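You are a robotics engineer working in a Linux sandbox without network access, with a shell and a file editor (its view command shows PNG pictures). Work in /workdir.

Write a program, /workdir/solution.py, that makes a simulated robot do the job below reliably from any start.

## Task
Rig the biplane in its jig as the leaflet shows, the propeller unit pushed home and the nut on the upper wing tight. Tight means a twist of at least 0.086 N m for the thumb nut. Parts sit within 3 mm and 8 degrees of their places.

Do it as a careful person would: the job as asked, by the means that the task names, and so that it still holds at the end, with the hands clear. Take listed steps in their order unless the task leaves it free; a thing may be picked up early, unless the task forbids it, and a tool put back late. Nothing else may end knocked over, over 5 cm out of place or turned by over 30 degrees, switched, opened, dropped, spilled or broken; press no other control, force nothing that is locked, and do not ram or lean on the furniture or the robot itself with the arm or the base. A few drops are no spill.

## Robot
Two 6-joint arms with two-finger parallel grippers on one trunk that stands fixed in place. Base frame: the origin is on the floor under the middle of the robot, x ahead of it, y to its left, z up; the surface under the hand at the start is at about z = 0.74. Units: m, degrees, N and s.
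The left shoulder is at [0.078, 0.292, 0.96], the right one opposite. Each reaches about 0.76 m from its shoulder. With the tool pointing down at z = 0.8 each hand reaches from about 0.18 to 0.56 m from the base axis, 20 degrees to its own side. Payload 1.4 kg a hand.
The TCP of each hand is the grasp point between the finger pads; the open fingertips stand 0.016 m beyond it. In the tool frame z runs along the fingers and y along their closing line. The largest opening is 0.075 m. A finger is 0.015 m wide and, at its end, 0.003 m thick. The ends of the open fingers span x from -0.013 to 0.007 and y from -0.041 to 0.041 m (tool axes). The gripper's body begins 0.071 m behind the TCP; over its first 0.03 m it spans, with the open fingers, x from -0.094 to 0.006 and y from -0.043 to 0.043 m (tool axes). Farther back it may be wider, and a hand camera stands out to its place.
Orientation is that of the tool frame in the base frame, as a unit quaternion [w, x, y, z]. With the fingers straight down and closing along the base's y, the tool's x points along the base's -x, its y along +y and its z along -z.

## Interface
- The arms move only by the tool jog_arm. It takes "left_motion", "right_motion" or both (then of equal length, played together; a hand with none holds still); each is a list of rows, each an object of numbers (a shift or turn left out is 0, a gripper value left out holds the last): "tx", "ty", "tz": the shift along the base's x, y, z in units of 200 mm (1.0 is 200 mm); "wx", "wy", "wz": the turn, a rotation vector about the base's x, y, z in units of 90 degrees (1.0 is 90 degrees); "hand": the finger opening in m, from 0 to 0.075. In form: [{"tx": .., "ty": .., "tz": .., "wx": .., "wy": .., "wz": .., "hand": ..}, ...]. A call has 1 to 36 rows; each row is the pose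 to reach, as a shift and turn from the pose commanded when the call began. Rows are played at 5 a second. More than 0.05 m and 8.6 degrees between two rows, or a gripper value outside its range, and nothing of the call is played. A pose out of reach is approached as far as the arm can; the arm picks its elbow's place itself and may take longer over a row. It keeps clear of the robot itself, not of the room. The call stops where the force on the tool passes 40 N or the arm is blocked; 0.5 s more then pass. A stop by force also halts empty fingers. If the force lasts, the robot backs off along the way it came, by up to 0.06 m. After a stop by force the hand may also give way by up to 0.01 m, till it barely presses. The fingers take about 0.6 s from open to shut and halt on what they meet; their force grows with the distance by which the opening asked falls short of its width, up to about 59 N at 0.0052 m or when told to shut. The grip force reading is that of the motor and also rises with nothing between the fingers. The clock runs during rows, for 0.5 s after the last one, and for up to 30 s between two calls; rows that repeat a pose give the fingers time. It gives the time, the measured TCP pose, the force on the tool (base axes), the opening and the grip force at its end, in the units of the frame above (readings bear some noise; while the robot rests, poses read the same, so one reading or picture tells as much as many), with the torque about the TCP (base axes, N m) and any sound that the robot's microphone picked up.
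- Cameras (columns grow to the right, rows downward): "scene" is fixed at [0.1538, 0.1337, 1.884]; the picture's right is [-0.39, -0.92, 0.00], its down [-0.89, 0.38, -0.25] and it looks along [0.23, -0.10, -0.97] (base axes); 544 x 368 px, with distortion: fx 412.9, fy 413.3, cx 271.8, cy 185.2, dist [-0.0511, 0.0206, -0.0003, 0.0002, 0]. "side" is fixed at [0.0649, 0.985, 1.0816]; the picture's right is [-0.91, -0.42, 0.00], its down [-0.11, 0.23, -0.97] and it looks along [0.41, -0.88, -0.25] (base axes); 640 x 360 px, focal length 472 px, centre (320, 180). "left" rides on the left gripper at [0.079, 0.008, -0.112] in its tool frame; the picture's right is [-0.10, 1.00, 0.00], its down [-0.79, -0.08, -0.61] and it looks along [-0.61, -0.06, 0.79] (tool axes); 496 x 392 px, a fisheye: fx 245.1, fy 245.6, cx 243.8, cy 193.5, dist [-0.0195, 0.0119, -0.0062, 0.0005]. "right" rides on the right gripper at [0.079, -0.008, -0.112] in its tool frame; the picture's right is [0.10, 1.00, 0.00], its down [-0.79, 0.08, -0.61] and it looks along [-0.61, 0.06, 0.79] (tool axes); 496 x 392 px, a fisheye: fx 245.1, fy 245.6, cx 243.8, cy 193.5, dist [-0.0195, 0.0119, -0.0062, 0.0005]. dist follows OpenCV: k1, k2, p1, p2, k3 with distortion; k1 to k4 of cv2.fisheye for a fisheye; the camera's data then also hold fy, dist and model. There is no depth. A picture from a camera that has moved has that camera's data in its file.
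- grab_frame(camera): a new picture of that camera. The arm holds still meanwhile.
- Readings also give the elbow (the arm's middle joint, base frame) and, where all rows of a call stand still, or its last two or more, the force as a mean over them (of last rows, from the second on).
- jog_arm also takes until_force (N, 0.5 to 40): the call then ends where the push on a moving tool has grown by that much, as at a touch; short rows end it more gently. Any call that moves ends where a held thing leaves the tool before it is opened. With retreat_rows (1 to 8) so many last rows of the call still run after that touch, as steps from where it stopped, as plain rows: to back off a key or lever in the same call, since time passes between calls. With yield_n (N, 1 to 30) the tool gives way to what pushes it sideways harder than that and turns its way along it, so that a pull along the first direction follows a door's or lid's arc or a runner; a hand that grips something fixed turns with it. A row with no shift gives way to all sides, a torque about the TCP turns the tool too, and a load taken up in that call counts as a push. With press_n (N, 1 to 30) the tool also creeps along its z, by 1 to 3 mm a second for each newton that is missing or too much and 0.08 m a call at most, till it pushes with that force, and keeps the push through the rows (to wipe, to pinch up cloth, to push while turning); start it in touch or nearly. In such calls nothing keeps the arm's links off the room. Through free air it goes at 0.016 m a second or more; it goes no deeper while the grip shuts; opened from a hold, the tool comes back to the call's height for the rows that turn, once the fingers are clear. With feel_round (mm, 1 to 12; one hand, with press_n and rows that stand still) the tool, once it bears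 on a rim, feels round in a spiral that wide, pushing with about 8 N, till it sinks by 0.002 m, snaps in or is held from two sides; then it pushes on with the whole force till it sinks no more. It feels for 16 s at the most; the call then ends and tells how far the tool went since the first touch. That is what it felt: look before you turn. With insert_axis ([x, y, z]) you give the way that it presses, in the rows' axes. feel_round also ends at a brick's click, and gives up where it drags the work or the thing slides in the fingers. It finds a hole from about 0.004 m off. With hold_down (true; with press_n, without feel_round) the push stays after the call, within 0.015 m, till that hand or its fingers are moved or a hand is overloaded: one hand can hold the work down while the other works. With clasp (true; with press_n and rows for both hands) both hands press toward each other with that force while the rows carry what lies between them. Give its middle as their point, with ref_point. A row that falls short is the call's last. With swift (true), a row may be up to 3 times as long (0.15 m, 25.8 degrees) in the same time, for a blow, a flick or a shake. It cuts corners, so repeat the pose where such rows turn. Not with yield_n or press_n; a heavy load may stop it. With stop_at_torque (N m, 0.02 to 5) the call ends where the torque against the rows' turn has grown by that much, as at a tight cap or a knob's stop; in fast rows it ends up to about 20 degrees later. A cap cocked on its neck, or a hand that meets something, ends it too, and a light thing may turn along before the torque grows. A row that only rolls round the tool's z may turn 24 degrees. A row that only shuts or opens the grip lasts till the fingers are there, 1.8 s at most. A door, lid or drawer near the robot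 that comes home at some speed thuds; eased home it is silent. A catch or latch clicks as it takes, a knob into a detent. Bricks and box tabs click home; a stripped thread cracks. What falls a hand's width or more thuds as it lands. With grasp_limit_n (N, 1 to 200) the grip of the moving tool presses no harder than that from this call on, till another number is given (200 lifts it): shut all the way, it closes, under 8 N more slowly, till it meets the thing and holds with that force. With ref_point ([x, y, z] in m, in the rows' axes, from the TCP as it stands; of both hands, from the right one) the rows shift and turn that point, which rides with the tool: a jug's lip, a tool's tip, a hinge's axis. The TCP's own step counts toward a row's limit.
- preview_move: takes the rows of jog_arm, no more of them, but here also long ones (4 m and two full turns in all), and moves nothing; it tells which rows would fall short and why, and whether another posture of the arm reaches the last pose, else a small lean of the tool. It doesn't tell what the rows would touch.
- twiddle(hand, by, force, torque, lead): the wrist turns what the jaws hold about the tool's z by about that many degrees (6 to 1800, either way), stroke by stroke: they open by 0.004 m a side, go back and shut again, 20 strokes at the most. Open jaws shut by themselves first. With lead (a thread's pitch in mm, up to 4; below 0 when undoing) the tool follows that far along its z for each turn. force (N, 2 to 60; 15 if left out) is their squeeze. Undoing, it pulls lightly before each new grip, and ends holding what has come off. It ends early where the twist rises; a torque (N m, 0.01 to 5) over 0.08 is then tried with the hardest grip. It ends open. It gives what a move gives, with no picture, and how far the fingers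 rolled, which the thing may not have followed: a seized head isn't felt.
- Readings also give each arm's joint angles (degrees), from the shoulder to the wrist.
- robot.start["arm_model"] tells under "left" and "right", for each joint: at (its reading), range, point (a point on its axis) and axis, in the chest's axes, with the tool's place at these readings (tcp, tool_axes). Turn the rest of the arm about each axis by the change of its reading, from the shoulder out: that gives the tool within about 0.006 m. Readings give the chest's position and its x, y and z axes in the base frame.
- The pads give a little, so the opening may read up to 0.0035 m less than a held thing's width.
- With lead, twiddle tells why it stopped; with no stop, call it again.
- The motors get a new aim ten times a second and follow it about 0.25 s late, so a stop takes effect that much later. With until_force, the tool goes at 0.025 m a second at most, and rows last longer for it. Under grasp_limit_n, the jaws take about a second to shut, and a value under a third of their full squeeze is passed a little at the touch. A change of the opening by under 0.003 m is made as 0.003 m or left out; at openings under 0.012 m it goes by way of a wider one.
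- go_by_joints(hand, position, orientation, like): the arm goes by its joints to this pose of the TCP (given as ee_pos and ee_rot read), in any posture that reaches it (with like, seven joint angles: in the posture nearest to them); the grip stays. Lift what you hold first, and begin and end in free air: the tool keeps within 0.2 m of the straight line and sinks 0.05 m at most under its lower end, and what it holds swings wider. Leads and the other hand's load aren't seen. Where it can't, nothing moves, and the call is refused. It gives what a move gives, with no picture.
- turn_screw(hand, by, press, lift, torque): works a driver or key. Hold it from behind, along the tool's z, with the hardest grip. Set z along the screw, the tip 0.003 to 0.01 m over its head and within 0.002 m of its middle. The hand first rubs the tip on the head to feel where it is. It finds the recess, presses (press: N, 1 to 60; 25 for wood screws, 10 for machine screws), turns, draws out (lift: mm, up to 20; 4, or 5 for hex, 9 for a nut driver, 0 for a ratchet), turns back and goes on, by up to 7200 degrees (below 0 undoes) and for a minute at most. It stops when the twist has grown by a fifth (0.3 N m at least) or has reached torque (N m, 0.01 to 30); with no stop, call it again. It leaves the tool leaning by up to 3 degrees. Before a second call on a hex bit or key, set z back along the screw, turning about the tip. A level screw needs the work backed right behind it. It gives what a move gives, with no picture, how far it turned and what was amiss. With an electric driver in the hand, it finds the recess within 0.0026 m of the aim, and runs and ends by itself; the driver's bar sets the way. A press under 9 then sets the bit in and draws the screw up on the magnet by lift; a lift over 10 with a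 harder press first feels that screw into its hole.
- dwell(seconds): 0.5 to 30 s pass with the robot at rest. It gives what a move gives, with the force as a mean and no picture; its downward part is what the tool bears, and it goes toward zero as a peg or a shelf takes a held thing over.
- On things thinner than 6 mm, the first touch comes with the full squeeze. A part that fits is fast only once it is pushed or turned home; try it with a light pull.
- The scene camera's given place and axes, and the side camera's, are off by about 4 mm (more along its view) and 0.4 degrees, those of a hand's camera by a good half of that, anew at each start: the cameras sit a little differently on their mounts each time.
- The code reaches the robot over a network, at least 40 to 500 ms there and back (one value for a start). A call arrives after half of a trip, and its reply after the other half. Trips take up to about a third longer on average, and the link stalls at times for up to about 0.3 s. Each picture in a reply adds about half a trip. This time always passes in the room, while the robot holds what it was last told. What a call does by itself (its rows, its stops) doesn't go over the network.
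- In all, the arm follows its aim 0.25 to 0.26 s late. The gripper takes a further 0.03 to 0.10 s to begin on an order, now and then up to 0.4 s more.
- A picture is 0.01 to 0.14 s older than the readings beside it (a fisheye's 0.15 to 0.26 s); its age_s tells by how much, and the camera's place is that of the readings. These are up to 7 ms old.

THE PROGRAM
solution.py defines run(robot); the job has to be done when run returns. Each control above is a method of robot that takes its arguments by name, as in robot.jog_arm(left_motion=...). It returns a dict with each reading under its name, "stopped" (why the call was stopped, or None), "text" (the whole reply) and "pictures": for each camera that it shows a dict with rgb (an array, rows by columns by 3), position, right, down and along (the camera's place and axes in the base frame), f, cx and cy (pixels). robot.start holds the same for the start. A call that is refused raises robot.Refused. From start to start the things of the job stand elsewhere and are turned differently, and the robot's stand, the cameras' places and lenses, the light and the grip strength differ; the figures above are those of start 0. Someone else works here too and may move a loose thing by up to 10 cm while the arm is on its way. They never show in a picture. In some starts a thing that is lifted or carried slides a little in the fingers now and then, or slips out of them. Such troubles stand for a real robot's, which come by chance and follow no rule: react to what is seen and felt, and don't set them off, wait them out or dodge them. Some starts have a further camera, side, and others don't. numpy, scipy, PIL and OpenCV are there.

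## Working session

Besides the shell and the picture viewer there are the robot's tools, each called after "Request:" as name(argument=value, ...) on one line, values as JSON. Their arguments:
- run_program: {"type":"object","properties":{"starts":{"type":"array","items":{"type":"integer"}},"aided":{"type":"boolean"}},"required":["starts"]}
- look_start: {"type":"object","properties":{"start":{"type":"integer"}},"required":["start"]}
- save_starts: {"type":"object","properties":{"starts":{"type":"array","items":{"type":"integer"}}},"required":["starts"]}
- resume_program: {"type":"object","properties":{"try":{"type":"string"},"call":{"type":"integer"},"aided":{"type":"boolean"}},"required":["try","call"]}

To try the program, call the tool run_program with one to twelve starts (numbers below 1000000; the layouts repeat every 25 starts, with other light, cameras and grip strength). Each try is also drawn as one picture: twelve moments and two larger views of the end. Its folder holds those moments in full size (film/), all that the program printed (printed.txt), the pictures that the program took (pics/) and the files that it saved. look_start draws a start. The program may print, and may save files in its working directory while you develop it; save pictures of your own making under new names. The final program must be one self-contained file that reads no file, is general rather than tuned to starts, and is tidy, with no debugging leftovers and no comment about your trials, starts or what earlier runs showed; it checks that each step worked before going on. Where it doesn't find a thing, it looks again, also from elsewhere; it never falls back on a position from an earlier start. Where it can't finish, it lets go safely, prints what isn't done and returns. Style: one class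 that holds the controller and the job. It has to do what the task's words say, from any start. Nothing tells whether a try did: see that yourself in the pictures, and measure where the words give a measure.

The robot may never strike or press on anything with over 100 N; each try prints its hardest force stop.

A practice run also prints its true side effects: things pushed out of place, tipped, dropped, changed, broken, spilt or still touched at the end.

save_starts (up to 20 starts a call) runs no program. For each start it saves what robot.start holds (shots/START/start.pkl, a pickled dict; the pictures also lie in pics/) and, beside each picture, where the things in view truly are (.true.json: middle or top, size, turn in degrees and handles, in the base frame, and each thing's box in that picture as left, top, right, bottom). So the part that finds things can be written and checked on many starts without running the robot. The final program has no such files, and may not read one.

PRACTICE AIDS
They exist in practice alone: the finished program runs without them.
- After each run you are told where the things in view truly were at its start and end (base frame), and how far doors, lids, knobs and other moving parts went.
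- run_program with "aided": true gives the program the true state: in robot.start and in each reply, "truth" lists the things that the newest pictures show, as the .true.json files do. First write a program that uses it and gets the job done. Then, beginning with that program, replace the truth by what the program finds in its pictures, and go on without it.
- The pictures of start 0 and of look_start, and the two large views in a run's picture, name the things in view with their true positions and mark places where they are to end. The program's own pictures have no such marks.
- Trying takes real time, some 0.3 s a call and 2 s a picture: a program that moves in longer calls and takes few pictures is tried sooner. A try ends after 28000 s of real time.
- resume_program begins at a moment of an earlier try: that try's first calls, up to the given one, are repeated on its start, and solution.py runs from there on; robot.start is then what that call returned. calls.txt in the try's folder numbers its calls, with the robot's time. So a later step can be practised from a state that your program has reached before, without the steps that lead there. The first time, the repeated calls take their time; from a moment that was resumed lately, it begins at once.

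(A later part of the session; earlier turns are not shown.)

```bash
cd /workdir; cat src/g_hold.py
```

```text
    # ---- fine moves

    def slide(self, hand, goal, pace=0.3):
        """Takes the tool to a pose in a straight line."""
        start = self.where(hand + " tool")
        way = difference(goal, start)
        shares = np.linspace(0, 1, int(norm(way[:3]) / 0.01) + 2)[1:]
        path = self.reach(hand, shifted(np.tile(start, (len(shares), 1, 1)), shares[:, None] * way))
        return self.glide(hand, np.clip(path, JOINT_LOW, JOINT_HIGH), pace)

    def nudge(self, hand, step):
        """Moves joints a little, each by a short pulse beyond its friction, and learns how strong that has to be."""
        arm, ways = self.arms[hand], np.sign(step)
        before, side = arm.q, ((ways > 0).astype(int), np.arange(6))
        self.send(hand, [before + ways * arm.pulses[side] + step / PULSE_GAIN, before + step + arm.bias])
        moved = (arm.q - before) * ways
        change = 0.4 * (np.abs(step) - moved) / PULSE_GAIN + 0.15 * DEG * (moved < 0.04 * DEG)
        arm.pulses[side] = np.clip(arm.pulses[side] + np.abs(ways) * change, 0.5 * PULSE, 1.7 * PULSE)
        self.learn_creep(hand, (arm.q - before) * (step == 0))

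    def correct(self, hand, goal, weights, tolerance, joints=range(6)):
        """Nudges the joints that promise most, unless the tool is at a pose already.  The weights rate a motion about the origin."""
        arm, frames = self.arms[hand], self.frames(hand)
        miss = weights @ lever(-frames[6, :3, 3]) @ difference(goal, frames[6])
        if norm(miss) < tolerance:
            return True
        slopes, choices = weights @ screws(frames), []
        sizes = (slopes**2).sum(0)
        for used in np.array(list(itertools.product(*((0, 1) if j in joints else (0,) for j in range(6))))[1:]):
            part = slopes * used
            step = np.linalg.solve(part.T @ part + np.diag(0.03 * sizes + 1e-7), part.T @ miss)
            choices.append((norm(miss - slopes @ step)**2 + sizes @ (used * SCATTER**2 + 0.03 * step**2), step))
        step = min(choices, key=lambda choice: choice[0])[1]
        if np.abs(step).max() > 0.9 * DEG or step[1]:
            self.glide(hand, [arm.q + step], 0.3)
        else:
            self.nudge(hand, step)
        return False

    def settle(self, hand, goal, tolerance):
        """Takes the tool to a pose in a straight line and corrects what is left."""
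        self.slide(hand, goal)
        weights = np.diag([1, 1, 1, 0.03, 0.03, 0.03]) @ lever(goal[:3, 3])
        return any(self.correct(hand, goal, weights, tolerance) for _ in range(5))

    # ---- choosing grips

    def grips(self, name, u):
        """Ways to hold a part, made from numbers between -1 and 1: the tool's poses in the part's frame, and what speaks against them."""
        sites = PARTS[name].sites
        centre, spread, yaw, count, width, slant, cost, roll = (np.array(column, float)[pick(u[:, 0], len(sites))] for column in zip(*sites))
        centre, depth, tilt = (centre + u[:, 1:4] * spread) * MM, 4.5 + 8.5 * u[:, 4], u[:, 5] * slant
        aligned = turned(Z, (yaw + 360 * pick(u[:, 6], count) / count) * DEG) @ turned(X, roll * DEG) @ turned(Y, np.pi * (1 + u[:, 7]))
        turn, axis = turned(Y, tilt * DEG) @ aligned, aligned[:, :3, 1]
        tool = pose(centre) @ turn @ pose(np.c_[2 - 0.15 * depth + 3 * u[:, 8], 0 * depth, -depth] * MM)
        tip = depth + np.abs((turn[:, :3, 2] * axis).sum(1)) * width / 2
        cost = cost + 0.5 * (u[:, 1:4]**2 * (spread > 0)).sum(1) + (tilt / 9)**2 + (np.maximum(tip - 7, 0) / 4)**2 + 0.5 * u[:, 8]**2
        return Bag(tool=tool, centre=centre, axis=axis, width=width * MM, cost=np.where(tip < 13.5, cost, np.inf))

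    def graspable(self, name, grips):
        """Which grips touch their part with the pads alone, with the jaws shut on it or open, and don't reach far over a sheet."""
        drawn = apply(grips.tool @ pose(-0.027 * Z), self.pieces[0].shape.skin * (X + Z))
        good = (grips.width > 5 * MM) | ~touches(self.shapes[name], drawn, 0).any(1)
        for piece in self.pieces:
            margin = 0.3 * piece.shape.spacing
            for extra in (margin + 0.8 * MM, 0.009)[:1 + abs(piece.jaw)] if piece.link == 6 else ():
                places = grips.tool[good] @ pose(np.multiply.outer(piece.jaw * (grips.width[good] / 2 + extra), Y))
                good[good] = ~touches(self.shapes[name], apply(places, piece.shape.skin), margin).any(1)
        return good

    def may_do(self, tools, widths, hands, terrain):
        """A quick test of poses of the tool: which are in reach of their hands and keep the gripper's corners off the terrain."""
        good = tools[:, 2, 2] < 0.3
        for piece in (piece for piece in self.pieces if piece.link == 6):
            corners = piece.shape.corners + np.multiply.outer(piece.jaw * (widths[good, None] / 2 + 0.008), Y)
            points = corners @ tools[good, :3, :3].swapaxes(1, 2) + tools[good, None, :3, 3]
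            good[good] = (points[..., 2] > height_at(terrain, points) - 0.5 * MM).all(1)
        for h, hand in enumerate(HANDS):
            k = good & (hands == h)
            good[k] = joint_room(self.reach(hand, tools[k])) > 0
        return good

    def rate(self, hand, tools, widths, end):
        """What speaks against having the tool at these poses at one end of a carry; 100 or more where it can't be done."""
        q, backed, risen = (self.reach(hand, t) for t in (tools, tools @ pose(-0.03 * Z), pose(end.rise) @ tools))
        room = np.minimum(leeway(q), leeway(risen))
        cost = end.care * (np.clip(9 - room / DEG, 0, 9) / 3)**2 + 1.5 * (1 + tools[:, 2, 2]) + 3
        free = np.minimum(room, joint_room(backed)) > 0
        free[free] = self.fits(hand, q[free], end.terrain, -6 * MM, widths[free], False)
        cost += 10 * ~free
        for extra in (0, 0.016):
            widths = np.minimum(widths + extra, OPEN)
            free[free] = self.fits(hand, q[free], end.terrain, 1 * MM, widths[free], False, 0.5 * MM)
        for before in (backed, risen)[:1 + (end.rise[2] < 0.01)]:
            free[free] = self.fits(hand, before[free], end.terrain, 3 * MM, widths[free], False)
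        cost += 100 * ~free
        for margin, floor in ((3 * MM, 1.7 * MM), (6 * MM, 3 * MM)):
            free[free] = self.fits(hand, q[free], end.terrain, margin, widths[free], False, floor)
            cost -= 1.5 * free
        return cost

    def carries(self, name, hints=(), **ends):
        """Searches hands and grips that suit the start of a carry, its end or both, at any of their poses.  Gives all found, the best first.

        Hints are the numbers of carries that are known to suit the end."""
        shape, (axis, count, flips) = self.shapes[name], PARTS[name].symmetry
        pairs, idle = max([len(side.places) for side in ends.values()] + [1]), np.array([load in (None, name) for load in self.held()])
        u, found = self.rng.uniform(-1, 1, (25000, 19)), None
        if len(hints):
            u[:1500] = np.where(np.isin(np.arange(19), (10, 11, 12, 13, 14, 15)), u[:1500], self.rng.choice(hints, 1500))
        for spread in (0.3, 0.2, 0.15, 0.1, 0.06, 0):
            c = self.grips(name, u)
            c.u, c.hand, c.pair, c.twin = u, pick(u[:, 9], 2), pick(u[:, 10], pairs), turned(axis, 2 * np.pi * pick(u[:, 11], count) / count)
            if flips:
                flipped = turned(X, np.pi * pick(u[:, 12], 2) * (abs(self.where(name)[2, 2]) < 0.9))
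                c.twin = pose(shape.middle) @ c.twin @ flipped @ pose(-shape.middle)
            c.start, c.end = np.tile(self.where(name), (len(u), 1, 1)), self.target(name) @ c.twin
            c = subset(c, np.isfinite(c.cost) & idle[c.hand])
            for key, side in ends.items():
                places = side.places[c.pair % len(side.places)] @ (c.twin if key == "end" else np.eye(4))
                tilt = c.u[:, 16:19] if key == "end" else c.u[:, 13:16]
                askew = shifted(places @ pose(c.centre), np.c_[0 * tilt, tilt**3 * side.slack * DEG]) @ pose(-c.centre)
                if key == "end":
                    askew[:, 2, 3] += apply(places, shape.corners)[..., 2].min(1) - apply(askew, shape.corners)[..., 2].min(1)
                vars(c)[key], c.cost = askew, c.cost + 3 * (tilt**6).sum(1) * (side.slack > 0)
                c = subset(c, self.may_do(askew @ c.tool, c.width, c.hand, side.terrain))
            c = subset(c, slice(3000 if found is None and len(ends) < 2 else 1000))
            c = subset(c, self.graspable(name, c))
            for (h, hand), (key, side) in itertools.product(enumerate(HANDS), ends.items()):
                k = c.hand == h
                c.cost[k] += self.rate(hand, vars(c)[key][k] @ c.tool[k], c.width[k], side)
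            found = c if found is None else joined(c, found)
            found = subset(found, np.argsort(found.cost))
            if (found.cost < 2).sum() > 15 * np.sqrt(pairs):
                break
            u = self.rng.uniform(-1, 1, (6000 if (found.cost < 100).any() else 50000, 19))
            if len(found.cost):
                elite = found.u[np.argsort(found.cost + self.rng.uniform(0, 20 * spread, len(found.cost)))[:80]]
                mutants = np.clip(self.rng.choice(elite, 5000) + spread * self.rng.normal(size=(5000, 19)) * self.rng.random((5000, 1)) * 1.5, -1, 1)
                u[:5000] = np.where(self.rng.random(mutants.shape) < 0.05 + 0.5 * (np.arange(19) == 10), u[:5000], mutants)
        return subset(found, found.cost < 100)

    def varied(self, grips, count):
        """Some of the better grips of each hand, unlike each other."""
        cells = np.c_[grips.hand, grips.tool[:, :3, 2] / 0.2, grips.tool[:, :3, 0], grips.tool[:, :3, 3] / 0.008]
        grips = subset(grips, np.unique(np.rint(cells), axis=0, return_index=True)[1])
        order = np.argsort(grips.cost + self.rng.uniform(0, 3, len(grips.cost)))
        return subset(grips, np.concatenate([order[grips.hand[order] == h][:count] for h in (0, 1)]))

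    def passes(self, givers, takers):
        """What speaks against passing a part from each of some grips to each of some others, mostly how near the grippers come."""
        def skins(grips):
            return np.concatenate([apply(grips.tool @ pose(np.multiply.outer(piece.jaw * (grips.width / 2 + extra), Y)), piece.shape.skin[::2])
                                   for piece in self.pieces if piece.link == 6 for extra in (0, 0.008)[:1 + abs(piece.jaw)]], 1)

        facing = -givers.tool[:, :3, 2] @ takers.tool[:, :3, 2].T
        gaps, others = 0.02 * ((givers.hand[:, None] != takers.hand) & (-0.3 < facing) & (facing < 0.72)), skins(takers)
        for row, points in zip(gaps, skins(givers)):
            tree = cKDTree(points)
            for some in (slice(None, None, 12), slice(None)):
                k = row > 0.008
                row[k] = np.minimum(tree.query(others[k, some], distance_upper_bound=0.02)[0], 0.02).min(1)
        return np.where(gaps > 0.008, PASS + ((0.02 - gaps) / 0.006)**2 + 5 * np.maximum(facing - 0.4, 0), np.inf)

    def meeting(self, carry):
        """A posture in which one hand can offer its part to the other for some grip, if there is one."""
        n, terrain, taker = 12000, self.terrain(), HANDS[carry.hand]
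        giver, turns = OTHER[taker], Rotation.from_quat(self.rng.normal(size=(n, 4))).as_rotvec()
        places = self.where("jig") @ pose(self.rng.uniform((-0.11, -0.24, 0.1), (0.06, 0.24, 0.26), (n, 3)), turns)
        q = [self.reach(hand, tools @ pose(-back * Z))
             for hand, tools in ((giver, self.tool_for(giver, places)), (taker, places @ carry.tool)) for back in (0, 0.03)]
        room = np.min([leeway(postures) for postures in q], 0)
        costs = (np.maximum(20 - room / DEG, 0) / 4)**2 + 10 * places[:, 2, 3] + 20 * height_at(terrain, places[:, :3, 3], 0.03)
        k = np.flatnonzero(room > 6 * DEG)
        k = k[np.argsort(costs[k])][:80]
        k = k[self.fits(giver, q[0][k], terrain, 0.02) & self.fits(giver, q[1][k], terrain, 0.02) & self.fits(taker, q[3][k], terrain, 0.02)]
        return next((q[0][i] for i in k[:8] if self.apart(taker, q[3][[i]], 0.012, q[0][i], min(carry.width + 0.016, OPEN))[0]), None)

    def relay(self, name, start, end):
        """Plans to pass a part from hand to hand, once or twice, till the grip suits its seat.  Gives the next step, if any."""
        lasts, middles = self.varied(self.carries(name, end=end), 50), self.varied(self.carries(name), 200)
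        middles.cost += (self.passes(middles, lasts) + lasts.cost).min(1, initial=np.inf)
        onward, giver = joined(lasts, middles), self.holder(name)
        if not giver:
            firsts = self.varied(self.carries(name, start=start), 60)
            totals = firsts.cost + (self.passes(firsts, onward) + onward.cost).min(1, initial=np.inf)
            return [Bag(**vars(subset(firsts, i)), total=totals[i], goal="hand") for i in np.argsort(totals)[:1] if totals[i] < 100]
        held = Bag(hand=np.array([HANDS.index(giver)]), width=np.array([self.arms[giver].width]), tool=self.tool_for(giver, pose())[None])
        totals = self.passes(held, onward)[0] + onward.cost
        for i in np.argsort(totals)[:min((totals < 100).sum(), 60)]:
            carry = Bag(**vars(subset(onward, i)), total=totals[i], goal="seat" if i < len(lasts.cost) else "hand")
            carry.meeting = self.meeting(carry)
            if carry.meeting is not None:
                return [carry]
        return []

    def stopovers(self, name, terrain):
        """Places where a part can wait for another grip: upright or, if it isn't upright now, also on its sides."""
        part = PARTS[name]
        sides = [up for up in part.ups if np.dot(up, part.ups[0]) < 0.5 and self.where(name)[2, :3] @ part.ups[0] < 0.5]
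        return np.concatenate([self.spots(name, terrain, up)[:60 // (1 + len(sides))] for up in part.ups[:1] + sides])

    def spots(self, name, terrain, up):
        """Free places on the bench or the rack where a part can lie with some side up."""
        n, shape, standing = 4000, self.shapes[name], upright(up)
        points = apply(standing, shape.skin)
        feet = points[points[:, 2] < points[:, 2].min() + 1.5 * MM]
        spots = self.rng.uniform((-0.14, -0.45, 0), (0.2, 0.3, 0), (n, 3)) - points[:, 2].min() * Z
        places = self.where("jig") @ pose(spots, self.rng.uniform(-np.pi, np.pi, (n, 1)) * Z)
        soles, level = apply(places, feet), self.where("bench")[2, 3]
        around = np.stack([height_at(terrain, soles + 0.007 * step) for step in (X, -X, Y, -Y)], -1) - level
        on_bench = apply(inverse(self.where("bench")), soles)[..., 0].min(1) > self.shapes["bench"].corners[:, 0].min() + 0.014
        good = on_bench & (np.ptp(around, axis=2).max(1) < 1.5 * MM) & (around.min((1, 2)) > -2 * MM) & (around.max((1, 2)) < 6.5 * MM)
        places, lift = places[good], around[good].max((1, 2))
        places[:, 2, 3] += lift
        body = apply(places, points)
        clear = (np.maximum(body[..., 2] - 2 * MM, (level + lift + 1.5 * MM)[:, None]) > height_at(terrain, body, 0.014)).all(1)
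< truncated lines 219-397 >
...), 1.3)[:, None]
        self.send(hand, list(np.linspace(arm.command, goal, 5)[1:]) + list(goal + trembles)[:24 * (shake > 0)] + [goal])

    def stops(self, name):
        """Poses of shut fingers, in the frame of what bears a seat, that keep the plane from tipping under a push there:
        just over a side that would rise or just under an edge that would sink."""
        n, seat = 40000, SEATS[name]
        pivot, patches = seat.seesaw[0], self.rng.choice(seat.seesaw[1:].reshape(-1, 2, 3), n)
        spots, outward = self.rng.uniform(patches.min(1), patches.max(1)), unit((seat.at - pivot) * (X + Y))
        ratios = (seat.at - pivot) @ outward / ((pivot - spots) @ outward)
        under, (headings, rolls), share = ratios < 0, self.rng.uniform(-np.pi, np.pi, (2, n)), self.rng.random(n)
        leans = np.where(under, 60 + 22 * share, 78 * np.sqrt(share)) * DEG
        rolls = np.where(under, 0.15 * rolls + 0.85 * np.sign(rolls) * np.pi / 2, rolls)
        tools = turned(Z, headings) @ turned(Y, np.pi - leans) @ turned(Z, rolls)
        tips = apply(tools, FINGERTIP)
        tools[:, :3, 3] = spots - np.where(under[:, None], tips.mean(1), tips[np.arange(n), tips[..., 2].argmin(1)]) + 1.3 * MM * Z
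        backs = apply(tools[under], FINGER_BACKS)
        covered = touches(self.shapes[seat.on], backs * (X + Y) + 1 * MM * Z, 0)
        tools[under, 2, 3] -= np.where(covered, backs[..., 2], -1).max(1) + 1.6 * MM
        away = np.where(under[:, None], -unit(tools[:, :3, 2] * (X + Y)), Z)
        return Bag(tool=tools, spot=spots, ratio=np.abs(ratios), away=away, room=np.where(under, 0.019, 0.003))

    def guard(self, hand, name):
        """Keeps the plane from tipping when a part is pushed in, with the hand's camera on the seat.  Gives the shift that ends this."""
        stops, on, other, terrain = self.stops(name), SEATS[name].on, OTHER[hand], self.terrain()

        def tools(k, lifts):
            return self.where(on) @ pose(lifts[k, None] * stops.away[k]) @ stops.tool[k]

        q, near, far = (self.reach(hand, tools(slice(None), lifts)) for lifts in (0 * stops.room, stops.room, stops.room + 0.012))
        k = np.flatnonzero(np.minimum(joint_room(q), joint_room(far)) > 5 * DEG)
        k = k[self.fits(hand, near[k], terrain, 5 * MM, 0, floor=2 * MM)]
        candidates = k[self.fits(hand, q[k], self.terrain(*PLANE), 5 * MM, 0)]
        for gap in (0.018, 0.012, 0.007):
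            k = candidates
            for postures, other_q in ((q, None), (far, None), (q, self.reach(other, self.aim(other, 0)))):
                k = k[self.apart(hand, postures[k], gap, other_q, 0)]
            if len(k) > 8:
                break
        twists = screws(self.frames(hand, q[k]))
        levers = twists[:, 2] + np.cross(twists[:, 3:].swapaxes(1, 2), apply(self.where(on), stops.spot[k])[:, None])[..., 2]
        gives = stops.ratio[k] * (1.3 * MM + 2.5 * stops.ratio[k] * (levers**2 / STIFFNESS).sum(1))
        firm = np.argsort(gives * self.rng.uniform(1, 2.5, len(k)))[:40]
        costs = self.doubts_from(hand, q[k[firm]], self.mouth(name), [name], on) + 0.15 * gives[firm]
        log("guard", len(k), gap, np.sort(costs)[:3] / MM, gives[firm][np.argsort(costs)][:3] / MM)
        best = next((i for i in k[firm][np.argsort(costs)][:4] if self.travel(hand, far[i], 0)), None)
        if best is None:
            return None
        for lifts, tolerance in ((stops.room + 0.005, 2.5 * MM), (0 * stops.room, 1.2 * MM)):
            self.look(hand)
            self.settle(hand, tools(best, lifts), tolerance)
        log("guarding at", stops.spot[best] / MM, "way", stops.tool[best, :3, 2], mmdeg(difference(self.where(hand + " tool"), tools(best, lifts))))
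        return self.where(on)[:3, :3] @ stops.away[best] * (stops.room[best] + 0.012)

    def press(self, name, spot, force):
        """Pushes a part home at a spot of it, with the tips or the back of shut fingers.  Gives whether they could get there."""
        n, terrain, way = 9000, self.terrain(), SEATS[name].way
        faces, leans = self.rng.integers(len(FINGER_FACES), size=n), np.c_[self.rng.uniform(-1, 1, (n, 2)), np.zeros(n)]
        touches, limits = np.array([upright(normal) @ pose(np.multiply(place, -MM)) for place, normal, _ in FINGER_FACES]), np.array([face[2] for face in FINGER_FACES])
        tools = (pose(spot) @ inverse(upright(way)) @ pose(turn=leans * limits[faces, None] * DEG)
                 @ turned(Z, self.rng.uniform(-np.pi, np.pi, n)) @ touches[faces])
        for hand in (hand for hand in self.nearer(self.middle(name)) if not self.arms[hand].load):
            q, near, far = (self.reach(hand, self.where(name) @ pose(-back * way) @ tools) for back in (0, 0.007, 0.018))
            k = np.flatnonzero(np.minimum(joint_room(q), joint_room(far)) > 6 * DEG)
            k = k[self.fits(hand, near[k], terrain, 2 * MM, 0) & self.fits(hand, far[k], terrain, 7 * MM, 0)]
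            k = k[np.argsort(norm(leans[k]) + 1.5 * (faces[k] > 0))][:4]
            best = next((i for i in k if self.clear(hand) and self.travel(hand, far[i], 0)), None)
            if best is None:
                continue
            log("press", hand, faces[best], leans[best], q[best] / DEG)
            for back in (0.012, 0.003):
                self.look(hand)
                self.settle(hand, self.where(name) @ pose(-back * way) @ tools[best], 0.4 * MM + 0.15 * back)
            self.slide(hand, self.seat_of(name) @ pose(1 * MM * way) @ tools[best])
            point, heading = apply(self.where(name), spot), self.seat_of(name)[:3, :3] @ unit(way - 0.1 * Z)
            self.push(hand, point, min(force, 0.03 / (self.levers(hand, point, heading)**2 / STIFFNESS).sum()) * heading)
            self.relax(hand)
            self.slide(hand, self.seat_of(name) @ pose(-0.018 * way) @ tools[best])
            self.put(name, self.seat_of(name), six(1.5, 2))
            return True
        return False

    def lift(self, hand, shift=0.025 * Z):
        self.slide(hand, pose(shift) @ self.where(hand + " tool"))

    def way_out(self, name):
        """The shifts that get a part clear: out of its seat if it is in there, else upward.
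        A fuselage that has ridden up goes back over its seat first, or its wheels would lift the wing."""
        seat, axes = SEATS[name], self.seat_of(name)[:3, :3]
        aside = self.gaps(name).mean(0) + self.height(name) * seat.way
        if norm(aside) > (16 if name == "fuselage" else 6) * MM or abs(self.height(name)) > seat.depth + 1 * MM:
            return [0.025 * Z]
        return [1.5 * MM * Z - axes @ aside] * int(name == "fuselage" and norm(aside) > 2 * MM) + [-axes @ seat.way * (seat.depth - self.height(name) + 0.012)]

    # ---- fitting

    def aim(self, hand, lift):
        """The pose of the tool that has the part which it holds so far before its seat, as that was while at rest."""
        arm = self.arms[hand]
        return self.tool_for(hand, self.where("jig") @ arm.grip.seat @ pose(-lift * SEATS[arm.load].way) @ arm.grip.end)

    def note_seat(self, hand):
        self.arms[hand].grip.seat = inverse(self.where("jig")) @ self.seat_of(self.arms[hand].load)

    def mouth(self, name):
        seat = SEATS[name]
        return apply(self.seat_of(name), seat.keys.mean(0) - seat.depth * seat.way)

    def gaps(self, name):
        """How far each of a part's key points is from its place, in the seat's axes."""
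        return apply(inverse(self.seat_of(name)) @ self.where(name), SEATS[name].keys) - SEATS[name].keys

    def height(self, name):
        return -self.gaps(name).mean(0) @ SEATS[name].way

    def is_within(self, name, height, aside=2 * MM):
        """Whether a part is in line with its seat and at most so far short of it."""
        gaps, way = self.gaps(name), SEATS[name].way
        return norm(np.cross(gaps, way)).max() < aside and -2 * MM < self.height(name) < height

    def is_home(self, name, slack=1 * MM):
        """Whether a part is as far in its seat as it goes when let go, give or take a slack."""
        seat, tilt = SEATS[name], norm(self.seat_of(name)[:3, 2] - self.where(name)[:3, 2])
        if name == "nut":
            return norm(self.gaps(name)[0, :2]) < 1 * MM + slack and self.height(name) < seat.rest + slack and tilt < 12 * DEG
        if name == "propeller":
            return self.is_within(name, seat.gate, 2 * MM + slack) and tilt < 12 * DEG
        return self.is_within(name, seat.rest + slack) and (-self.gaps(name) @ seat.way).max() < seat.rest + 1.4 * slack and tilt < 6.5 * DEG

    def is_level(self, slack=1 * MM):
        """Whether the plane rests in its jig."""
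        return all(self.is_home(name, slack) for name in itertools.takewhile(self.fitted.__contains__, PLANE))

    def look_twice(self, hand):
        return [self.look(hand), self.look(OTHER[hand])]

    def entry(self, hand):
        """How the tool moves about the origin when the part in it goes one unit toward its seat by the fewest joints."""
        name, twists = self.arms[hand].load, screws(self.frames(hand))
        way, moves = self.seat_of(name)[:3, :3] @ SEATS[name].way, lever(self.mouth(name)) @ twists
        if SEATS[name].way[2]:
            return twists[:, 1] / (way @ moves[:3, 1])
        return twists[:, [0, 3]] @ np.linalg.solve(moves[:2, [0, 3]], way[:2])

    def line_up(self, hand, depth):
        """Nudges a part, under both cameras, to where its entry leads into a mouth that lies so far before its seat."""
        name = self.arms[hand].load
        seat = SEATS[name]
        for attempt in range(24):
            shots = self.look_twice(hand)
            upset = not self.is_level() or any(LOCKS.get(other) == name and not self.is_home(other, 1.5 * MM) for other in self.fitted)
            if upset or self.belie(shots, name) or self.belie(shots, seat.on) or self.doubt(name, seat.on) > 3 * MM:
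                self.show(name, "ABORT level %d upset %d belied %d %d" % (self.is_level(), upset, self.belie(shots, name), self.belie(shots, seat.on)))
                return False
            self.note_seat(hand)
            way, keys = self.seat_of(name)[:3, :3] @ seat.way, apply(self.where(name), seat.keys)
            moves, entry, tool = np.array([lever(key)[:3] for key in keys]), self.entry(hand), self.where(hand + " tool")
            aside = np.vstack((np.eye(3) - np.outer(way, way)) @ moves) / np.sqrt(len(keys))
            weights = np.vstack([aside, 0.012 * np.eye(6)[3:]]) @ (np.eye(6) - np.outer(entry, way @ moves.mean(0)))
            goal, hover = self.aim(hand, depth), self.height(name) - depth
            self.show(name, "miss %.2f" % (norm(weights @ lever(-tool[:3, 3]) @ difference(goal, tool)) / MM))
            askew = norm(difference(goal, tool)[3:]) > (2.2 + attempt / 2.5) * DEG
            if seat.way[2] and 7.5 * MM < hover < 17 * MM and not askew:
                before = self.arms[hand].q
                self.swing(hand, self.mouth(name), hover - 6.5 * MM, 0)
                self.relax(hand)
                self.learn_creep(hand, (self.arms[hand].q - before) * np.eye(6)[2])
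            elif askew or not 1 * MM < hover < 7.5 * MM:
                self.slide(hand, shifted(goal, lever(goal[:3, 3]) @ entry * -MM * (10 if seat.way[2] and hover > 5 * MM else 4.5)))
            elif self.correct(hand, goal, weights, seat.play * (1 + attempt / 12), (0, 2, 3, 4, 5)):
                return True
        return False

    def watch(self, hand, name):
        """Brings a hand's camera to where it sees a part meet its seat."""
        return any(self.view(hand, self.mouth(name), [name], reference=SEATS[name].on, distances=(far, far + 0.1)) for far in (0.12, 0.22, 0.32))

    def edge_on(self, hand, height):
        """Nudges the part in a hand along its entry till it is only so far short of its seat."""
        name = self.arms[hand].load
        weights = np.diag([1, 1, 0, 0, 0, 0]) @ lever(self.mouth(name))
        for _ in range(int((self.height(name) - height) / (1.5 * MM)) + 2):
            if self.height(name) > height:
                self.correct(hand, self.aim(hand, max(self.height(name) - 2 * MM, height - 0.5 * MM)), weights, 0, (0, 3))
                self.show(name, "edging")

    def work_in(self, hand, force):
        """Shakes the part in a hand while pushing it toward its seat."""
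        name = self.arms[hand].load
        self.push(hand, apply(self.where(name), SEATS[name].keys.mean(0)), force * self.seat_of(name)[:3, :3] @ SEATS[name].way, 1)
        self.relax(hand)
        self.look_twice(hand)
        self.show(name, "shaken")

    def move_in(self, hand, goal):
        self.slide(hand, goal)
        self.look_twice(hand)
        self.show(self.arms[hand].load, "lowered")

    def ease(self, hand, slack):
        """Lets the plane come back if the part in a hand has tipped it by more than a slack.  Gives whether it is level."""
        if not self.is_level(slack):
            self.move_in(hand, self.aim(hand, max(self.height(self.arms[hand].load), 0)))
        return self.is_level(slack)

    def enter(self, hand, depth):
        """Takes the part in a hand through a mouth that lies so far before its seat.  Gives whether it went in."""
        name, inside = self.arms[hand].load, depth - 2 * MM
        if not self.line_up(hand, depth):
            return False
        if SEATS[name].way[2]:
            self.swing(hand, self.mouth(name), self.height(name) - inside + 0.5 * MM, 1)
        else:
            self.edge_on(hand, inside - 1.5 * MM)
        self.relax(hand)
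        self.look_twice(hand)
        self.show(name, "swung")
        if SEATS[name].way[2] and not self.is_within(name, inside):
            self.work_in(hand, 1.5)
        return self.is_within(name, inside)

    def insert(self, hand):
        """Takes the part in a hand into its seat.  Gives whether it is in far enough to be let go."""
        name = self.arms[hand].load
        seat = SEATS[name]
        for attempt in range(6):
            if attempt:
                self.slide(hand, self.aim(hand, seat.depth + 0.007))
            if self.enter(hand, seat.depth):
                break
        else:
            return False
        self.checkpoint("entered " + name)
        for force in (0, 2, 0, 3, 0, 3, 0) if seat.way[2] else (0, 0):
            if self.is_within(name, seat.rest) or self.height(name) > seat.depth - 1 * MM or not self.ease(hand, 3.5 * MM):
                break
            if force and seat.ledge and (-self.gaps(name) @ seat.way).max() > seat.ledge - 2.5 * MM:
                self.move_in(hand, self.aim(hand, seat.ledge + 2 * MM))
                self.enter(hand, seat.ledge)
            elif force:
                self.work_in(hand, force)
            elif self.is_level():
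                self.move_in(hand, self.aim(hand, seat.short - 0.7 * MM))
        self.ease(hand, 1 * MM)
        return self.is_within(name, seat.gate, 3 * MM)
```

```bash
cd /workdir; sed -n 218,400p src/g_hold.py
```

```text
        clear = (np.maximum(body[..., 2] - 2 * MM, (level + lift + 1.5 * MM)[:, None]) > height_at(terrain, body, 0.014)).all(1)
        places = (places[clear] @ standing)[:60]
        if PARTS[name].holder == "rack":
            spots = self.rng.uniform((0, -8, 14.8), (170, 8, 14.8), (200, 3)) * MM
            racked = self.where("rack") @ pose(spots, self.rng.normal(size=(200, 1)) * 5 * DEG * Z)
            body = apply(racked, shape.skin)
            places = np.concatenate([racked[(height_at(terrain, body, 0.01) < body[..., 2] + 1.5 * MM).all(1)][:30], places[:10]])
        return places

    def seat_of(self, name):
        on = SEATS[name].on
        return (self.where(on) if on in self.fitted + ["jig"] or name in self.fitted else self.seat_of(on)) @ pose(SEATS[name].at)

    def target(self, name):
        """Where a hand is to take a part: to its seat or just short of it."""
        return self.seat_of(name) @ pose(-SEATS[name].short * SEATS[name].way)

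    def in_the_way(self, name, of):
        """Whether a part lies where another is to go."""
        points, there = apply(self.where(name), self.shapes[name].skin), apply(self.seat_of(of), self.shapes[of].skin)
        gaps, nearest = cKDTree(there[:, :2]).query(points[:, :2])
        return ((gaps < 0.03) & (points[:, 2] > there[nearest, 2] - 0.022)).any()

    def plan(self, name, early=False):
        """Chooses a carry that takes a part to its seat or else to a spot or a hand from where that can be done.

        Early, it reckons with the parts that are to be fitted before this one."""
        part, seat, goal = PARTS[name], SEATS[name], self.target(name)
        first = [other for other in list(PARTS)[:list(PARTS).index(name)] if other not in self.fitted and early]
        seated = [(self.shapes[other], self.seat_of(other)) for other in first]
        now, later = self.terrain(name), self.terrain(name, *first, extra=seated)

        def end(places, terrain, slack=part.slack, rise=0.025 * Z, care=0.4):
            return Bag(places=places.reshape(-1, 4, 4), terrain=terrain, slack=slack, rise=rise, care=care)

        last = end(goal, later, seat.slack, -goal[:3, :3] @ seat.way * (seat.depth + 0.012), 1)
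        hints, choices = () if part.holder else self.carries(name, end=last).u[:300], []
        if not self.holder(name) and not any(self.in_the_way(name, other) for other in first):
            direct = self.carries(name, hints, start=end(self.where(name), later), end=last)
            choices += [Bag(**vars(subset(direct, 0)), total=direct.cost[0], goal="seat")] if len(direct.cost) else []
        if choices and choices[0].total < 6:
            return choices[0]
        if part.holder:
            for good_enough in (9, 11, 100):
                choices += self.relay(name, end(self.where(name), now), last)
                if any(choice.total < good_enough for choice in choices):
                    break
        elif not self.holder(name) and len(spots := self.stopovers(name, self.terrain(name, extra=seated))):
            onward = 40 + 3 * norm(rotvec(spots @ inverse(goal)))
            ups = self.carries(name, hints, start=end(spots, later), end=last)
            np.minimum.at(onward, ups.pair, ups.cost)
            for good in (np.flatnonzero(onward < onward.min() + 4), np.arange(len(spots))):
                downs = self.carries(name, start=end(self.where(name), now), end=end(spots[good], now))
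                if len(downs.cost):
                    totals = 0.6 * downs.cost + onward[good[downs.pair]] + 2
                    choices.append(Bag(**vars(subset(downs, totals.argmin())), total=totals.min(), goal="spot"))
                    break
        return min(choices, key=lambda choice: choice.total, default=None)

    # ---- holding

    def take(self, name, carry):
        """Grips a part and lifts it, or takes it from the other hand.  Gives whether it is in the hand."""
        hand, giver, way_out = HANDS[carry.hand], self.holder(name), self.way_out(name)
        arm, grip, opening = self.arms[hand], inverse(self.where(name)) @ carry.start @ carry.tool, min(carry.width + 0.016, OPEN)
        if not self.clear(giver or hand) or giver and not self.travel(giver, carry.meeting):
            return False
        if giver:
            self.look(giver)
        if not self.travel(hand, self.reach(hand, self.where(name) @ grip @ pose(-0.03 * Z)), opening):
            return False
        for back, tolerance in ((0.016, 2 * MM), (0, 1.2 * MM)):
            seen, goal = self.sees(self.look(hand), name) or giver, self.where(name) @ grip @ pose(-back * Z)
            if not seen or not self.settle(hand, goal, tolerance) and norm(difference(goal, self.where(hand + " tool"))[:3]) > 3 * tolerance:
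                self.withdraw(hand)
                return False
        self.look(hand)
        if giver:
            self.arms[giver].load = None
        self.send(hand, [arm.command] * 7, 0, grasp_limit_n=SQUEEZE)
        if not max(carry.width - 0.006, 0.0003) < arm.width < carry.width + 0.004:
            if giver:
                self.arms[giver].load = name
            self.withdraw(hand, opening)
            self.loosen(name, six(3, 5))
            return False
        tool = self.where(hand + " tool")
        held = inverse(tool) @ self.where(name)
        centre, askew = apply(held, carry.centre), np.cross(held[:3, :3] @ carry.axis, carry.tool[:3, :3].T @ carry.axis)
        end = inverse(self.where("jig") if carry.goal == "spot" else self.target(name)) @ carry.end @ inverse(carry.twin)
        arm.load, arm.grip = name, Bag(width=arm.width, open=opening, end=end, tries=TRIES * (carry.goal == "seat"))
        self.put(name, tool @ pose(centre * (X + Z), askew) @ pose(-centre) @ held @ inverse(carry.twin), six(1, 2), hand + " tool")
        if giver:
            self.withdraw(giver, self.arms[giver].grip.open)
            self.look(giver)
        else:
            for shift in way_out:
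                self.lift(hand, shift)
        self.look(hand)
        return True

    def withdraw(self, hand, opening=None, aside=0 * X):
        """Opens the jaws, if asked to, and draws the hand back along its fingers, with a shift aside."""
        if opening:
            self.send(hand, [self.arms[hand].q + self.arms[hand].bias] * 3, opening)
        self.slide(hand, pose(aside) @ self.where(hand + " tool") @ pose(-0.03 * Z))

    def tool_for(self, hand, place):
        """The pose of the tool that has the part which it holds at a pose."""
        return place @ inverse(self.where(self.arms[hand].load)) @ self.where(hand + " tool")

    def let_go(self, hand, sigmas):
        """Opens the jaws and draws back from the part, which may settle by so much, and away from any blades."""
        arm = self.arms[hand]
        name, arm.load = arm.load, None
        self.put(name, self.where(name), sigmas)
        self.withdraw(hand, arm.grip.open, self.where(name)[:3, 0] * 0.012 * (name == "propeller"))

    def put_down(self, hand):
        """Stands the part in a hand on the spot that was planned for it.  Gives whether it could get there."""
        name, place = self.arms[hand].load, self.where("jig") @ self.arms[hand].grip.end
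        if not self.allows(hand, place) or not self.travel(hand, self.reach(hand, pose(0.025 * Z) @ self.tool_for(hand, place))):
            return False
        self.look(hand)
        self.settle(hand, self.tool_for(hand, pose(0.5 * MM * Z) @ place), 1.5 * MM)
        self.let_go(hand, six(2, 2 + PARTS[name].slack / 3))
        self.look(hand)
        self.unsure.add(name)
        return True

    def allows(self, hand, places, margin=0):
        """Whether a hand, as it now holds its part, can bring it to one pose or to each of many and let go there."""
        arm, tools = self.arms[hand], self.tool_for(hand, places).reshape(-1, 4, 4)
        good = joint_room(self.reach(hand, pose(0.02 * Z) @ tools)) > 0
        good[good] = self.fits(hand, self.reach(hand, tools[good]), self.terrain(), margin - 1 * MM, arm.width + 0.008, False, margin - 1 * MM)
        return good

    def set_aside(self, hand):
        """Lays the part in a hand on a free spot, as nearly level as its grip allows."""
        n, name = 3000, self.arms[hand].load
        shape, terrain = self.shapes[name], self.terrain()
        self.clear(hand)
        for up in sorted(PARTS[name].ups, key=lambda up: -self.where(name)[2, :3] @ up):
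            spots = self.spots(name, terrain, up)
            if not len(spots):
                continue
            spots, tilts = self.rng.choice(spots, n), unit(self.rng.normal(size=(n, 3)) * (X + Y)) * np.linspace(0, 1.15, n)[:, None]**2
            places = shifted(spots @ pose(shape.middle), np.c_[0 * tilts, tilts]) @ pose(-shape.middle)
            places[:, 2, 3] += apply(spots, shape.corners)[..., 2].min(1) - apply(places, shape.corners)[..., 2].min(1)
            for place in places[self.allows(hand, places, 2.5 * MM)][:4]:
                self.arms[hand].grip.end = inverse(self.where("jig")) @ place
                if self.put_down(hand):
                    return
        raise RuntimeError(f"there is no room to put the {name} down")

    # ---- pushing

    def levers(self, hand, point, way):
        """How far a point that rides with a hand goes some way with each joint."""
        return way @ (lever(point) @ screws(self.frames(hand)))[:3]

    def relax(self, hand):
        self.send(hand, [self.arms[hand].q + self.arms[hand].bias])

    def swing(self, hand, point, drop, force):
        """Lowers a point by the shoulder alone till it has sunk so far or is met with a force."""
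        arm = self.arms[hand]
        start, levers, lead = arm.q, self.levers(hand, point, -Z), arm.band[1]
        while levers @ (arm.q - start) < drop and start[1] + lead - arm.q[1] < arm.band[1] + 0.8 * DEG + force * levers[1] / STIFFNESS[1]:
            if not self.send(hand, [start + arm.bias + np.eye(6)[1] * (lead + step * DEG) for step in (0.1, 0.2, 0.3, 0.3)]):
                break
            lead += 0.3 * DEG
            log("  swing lead %.2f" % (lead / DEG), (arm.q - start) / DEG, "sunk %.2f" % (levers @ (arm.q - start) / MM))

    def push(self, hand, point, force, shake=0):
        """Pushes at a point with a force, while the turret and the wrist tremble if asked to, and keeps pushing."""
        arm, levers = self.arms[hand], self.levers(hand, point, unit(force))
        goal = arm.q + arm.bias + norm(force) * levers / STIFFNESS + np.eye(6)[1] * arm.band * -unit(force)[2]
        beats = np.sign(np.sin(np.outer(np.arange(24) + 0.5, [np.pi, 0, 0, np.pi / 2, np.pi, np.pi / 3])))
        trembles = shake * beats * PULSE * np.minimum(np.linspace(0.8, 2.5, 24), 1.3)[:, None]
        self.send(hand, list(np.linspace(arm.command, goal, 5)[1:]) + list(goal + trembles)[:24 * (shake > 0)] + [goal])

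    def stops(self, name):
```

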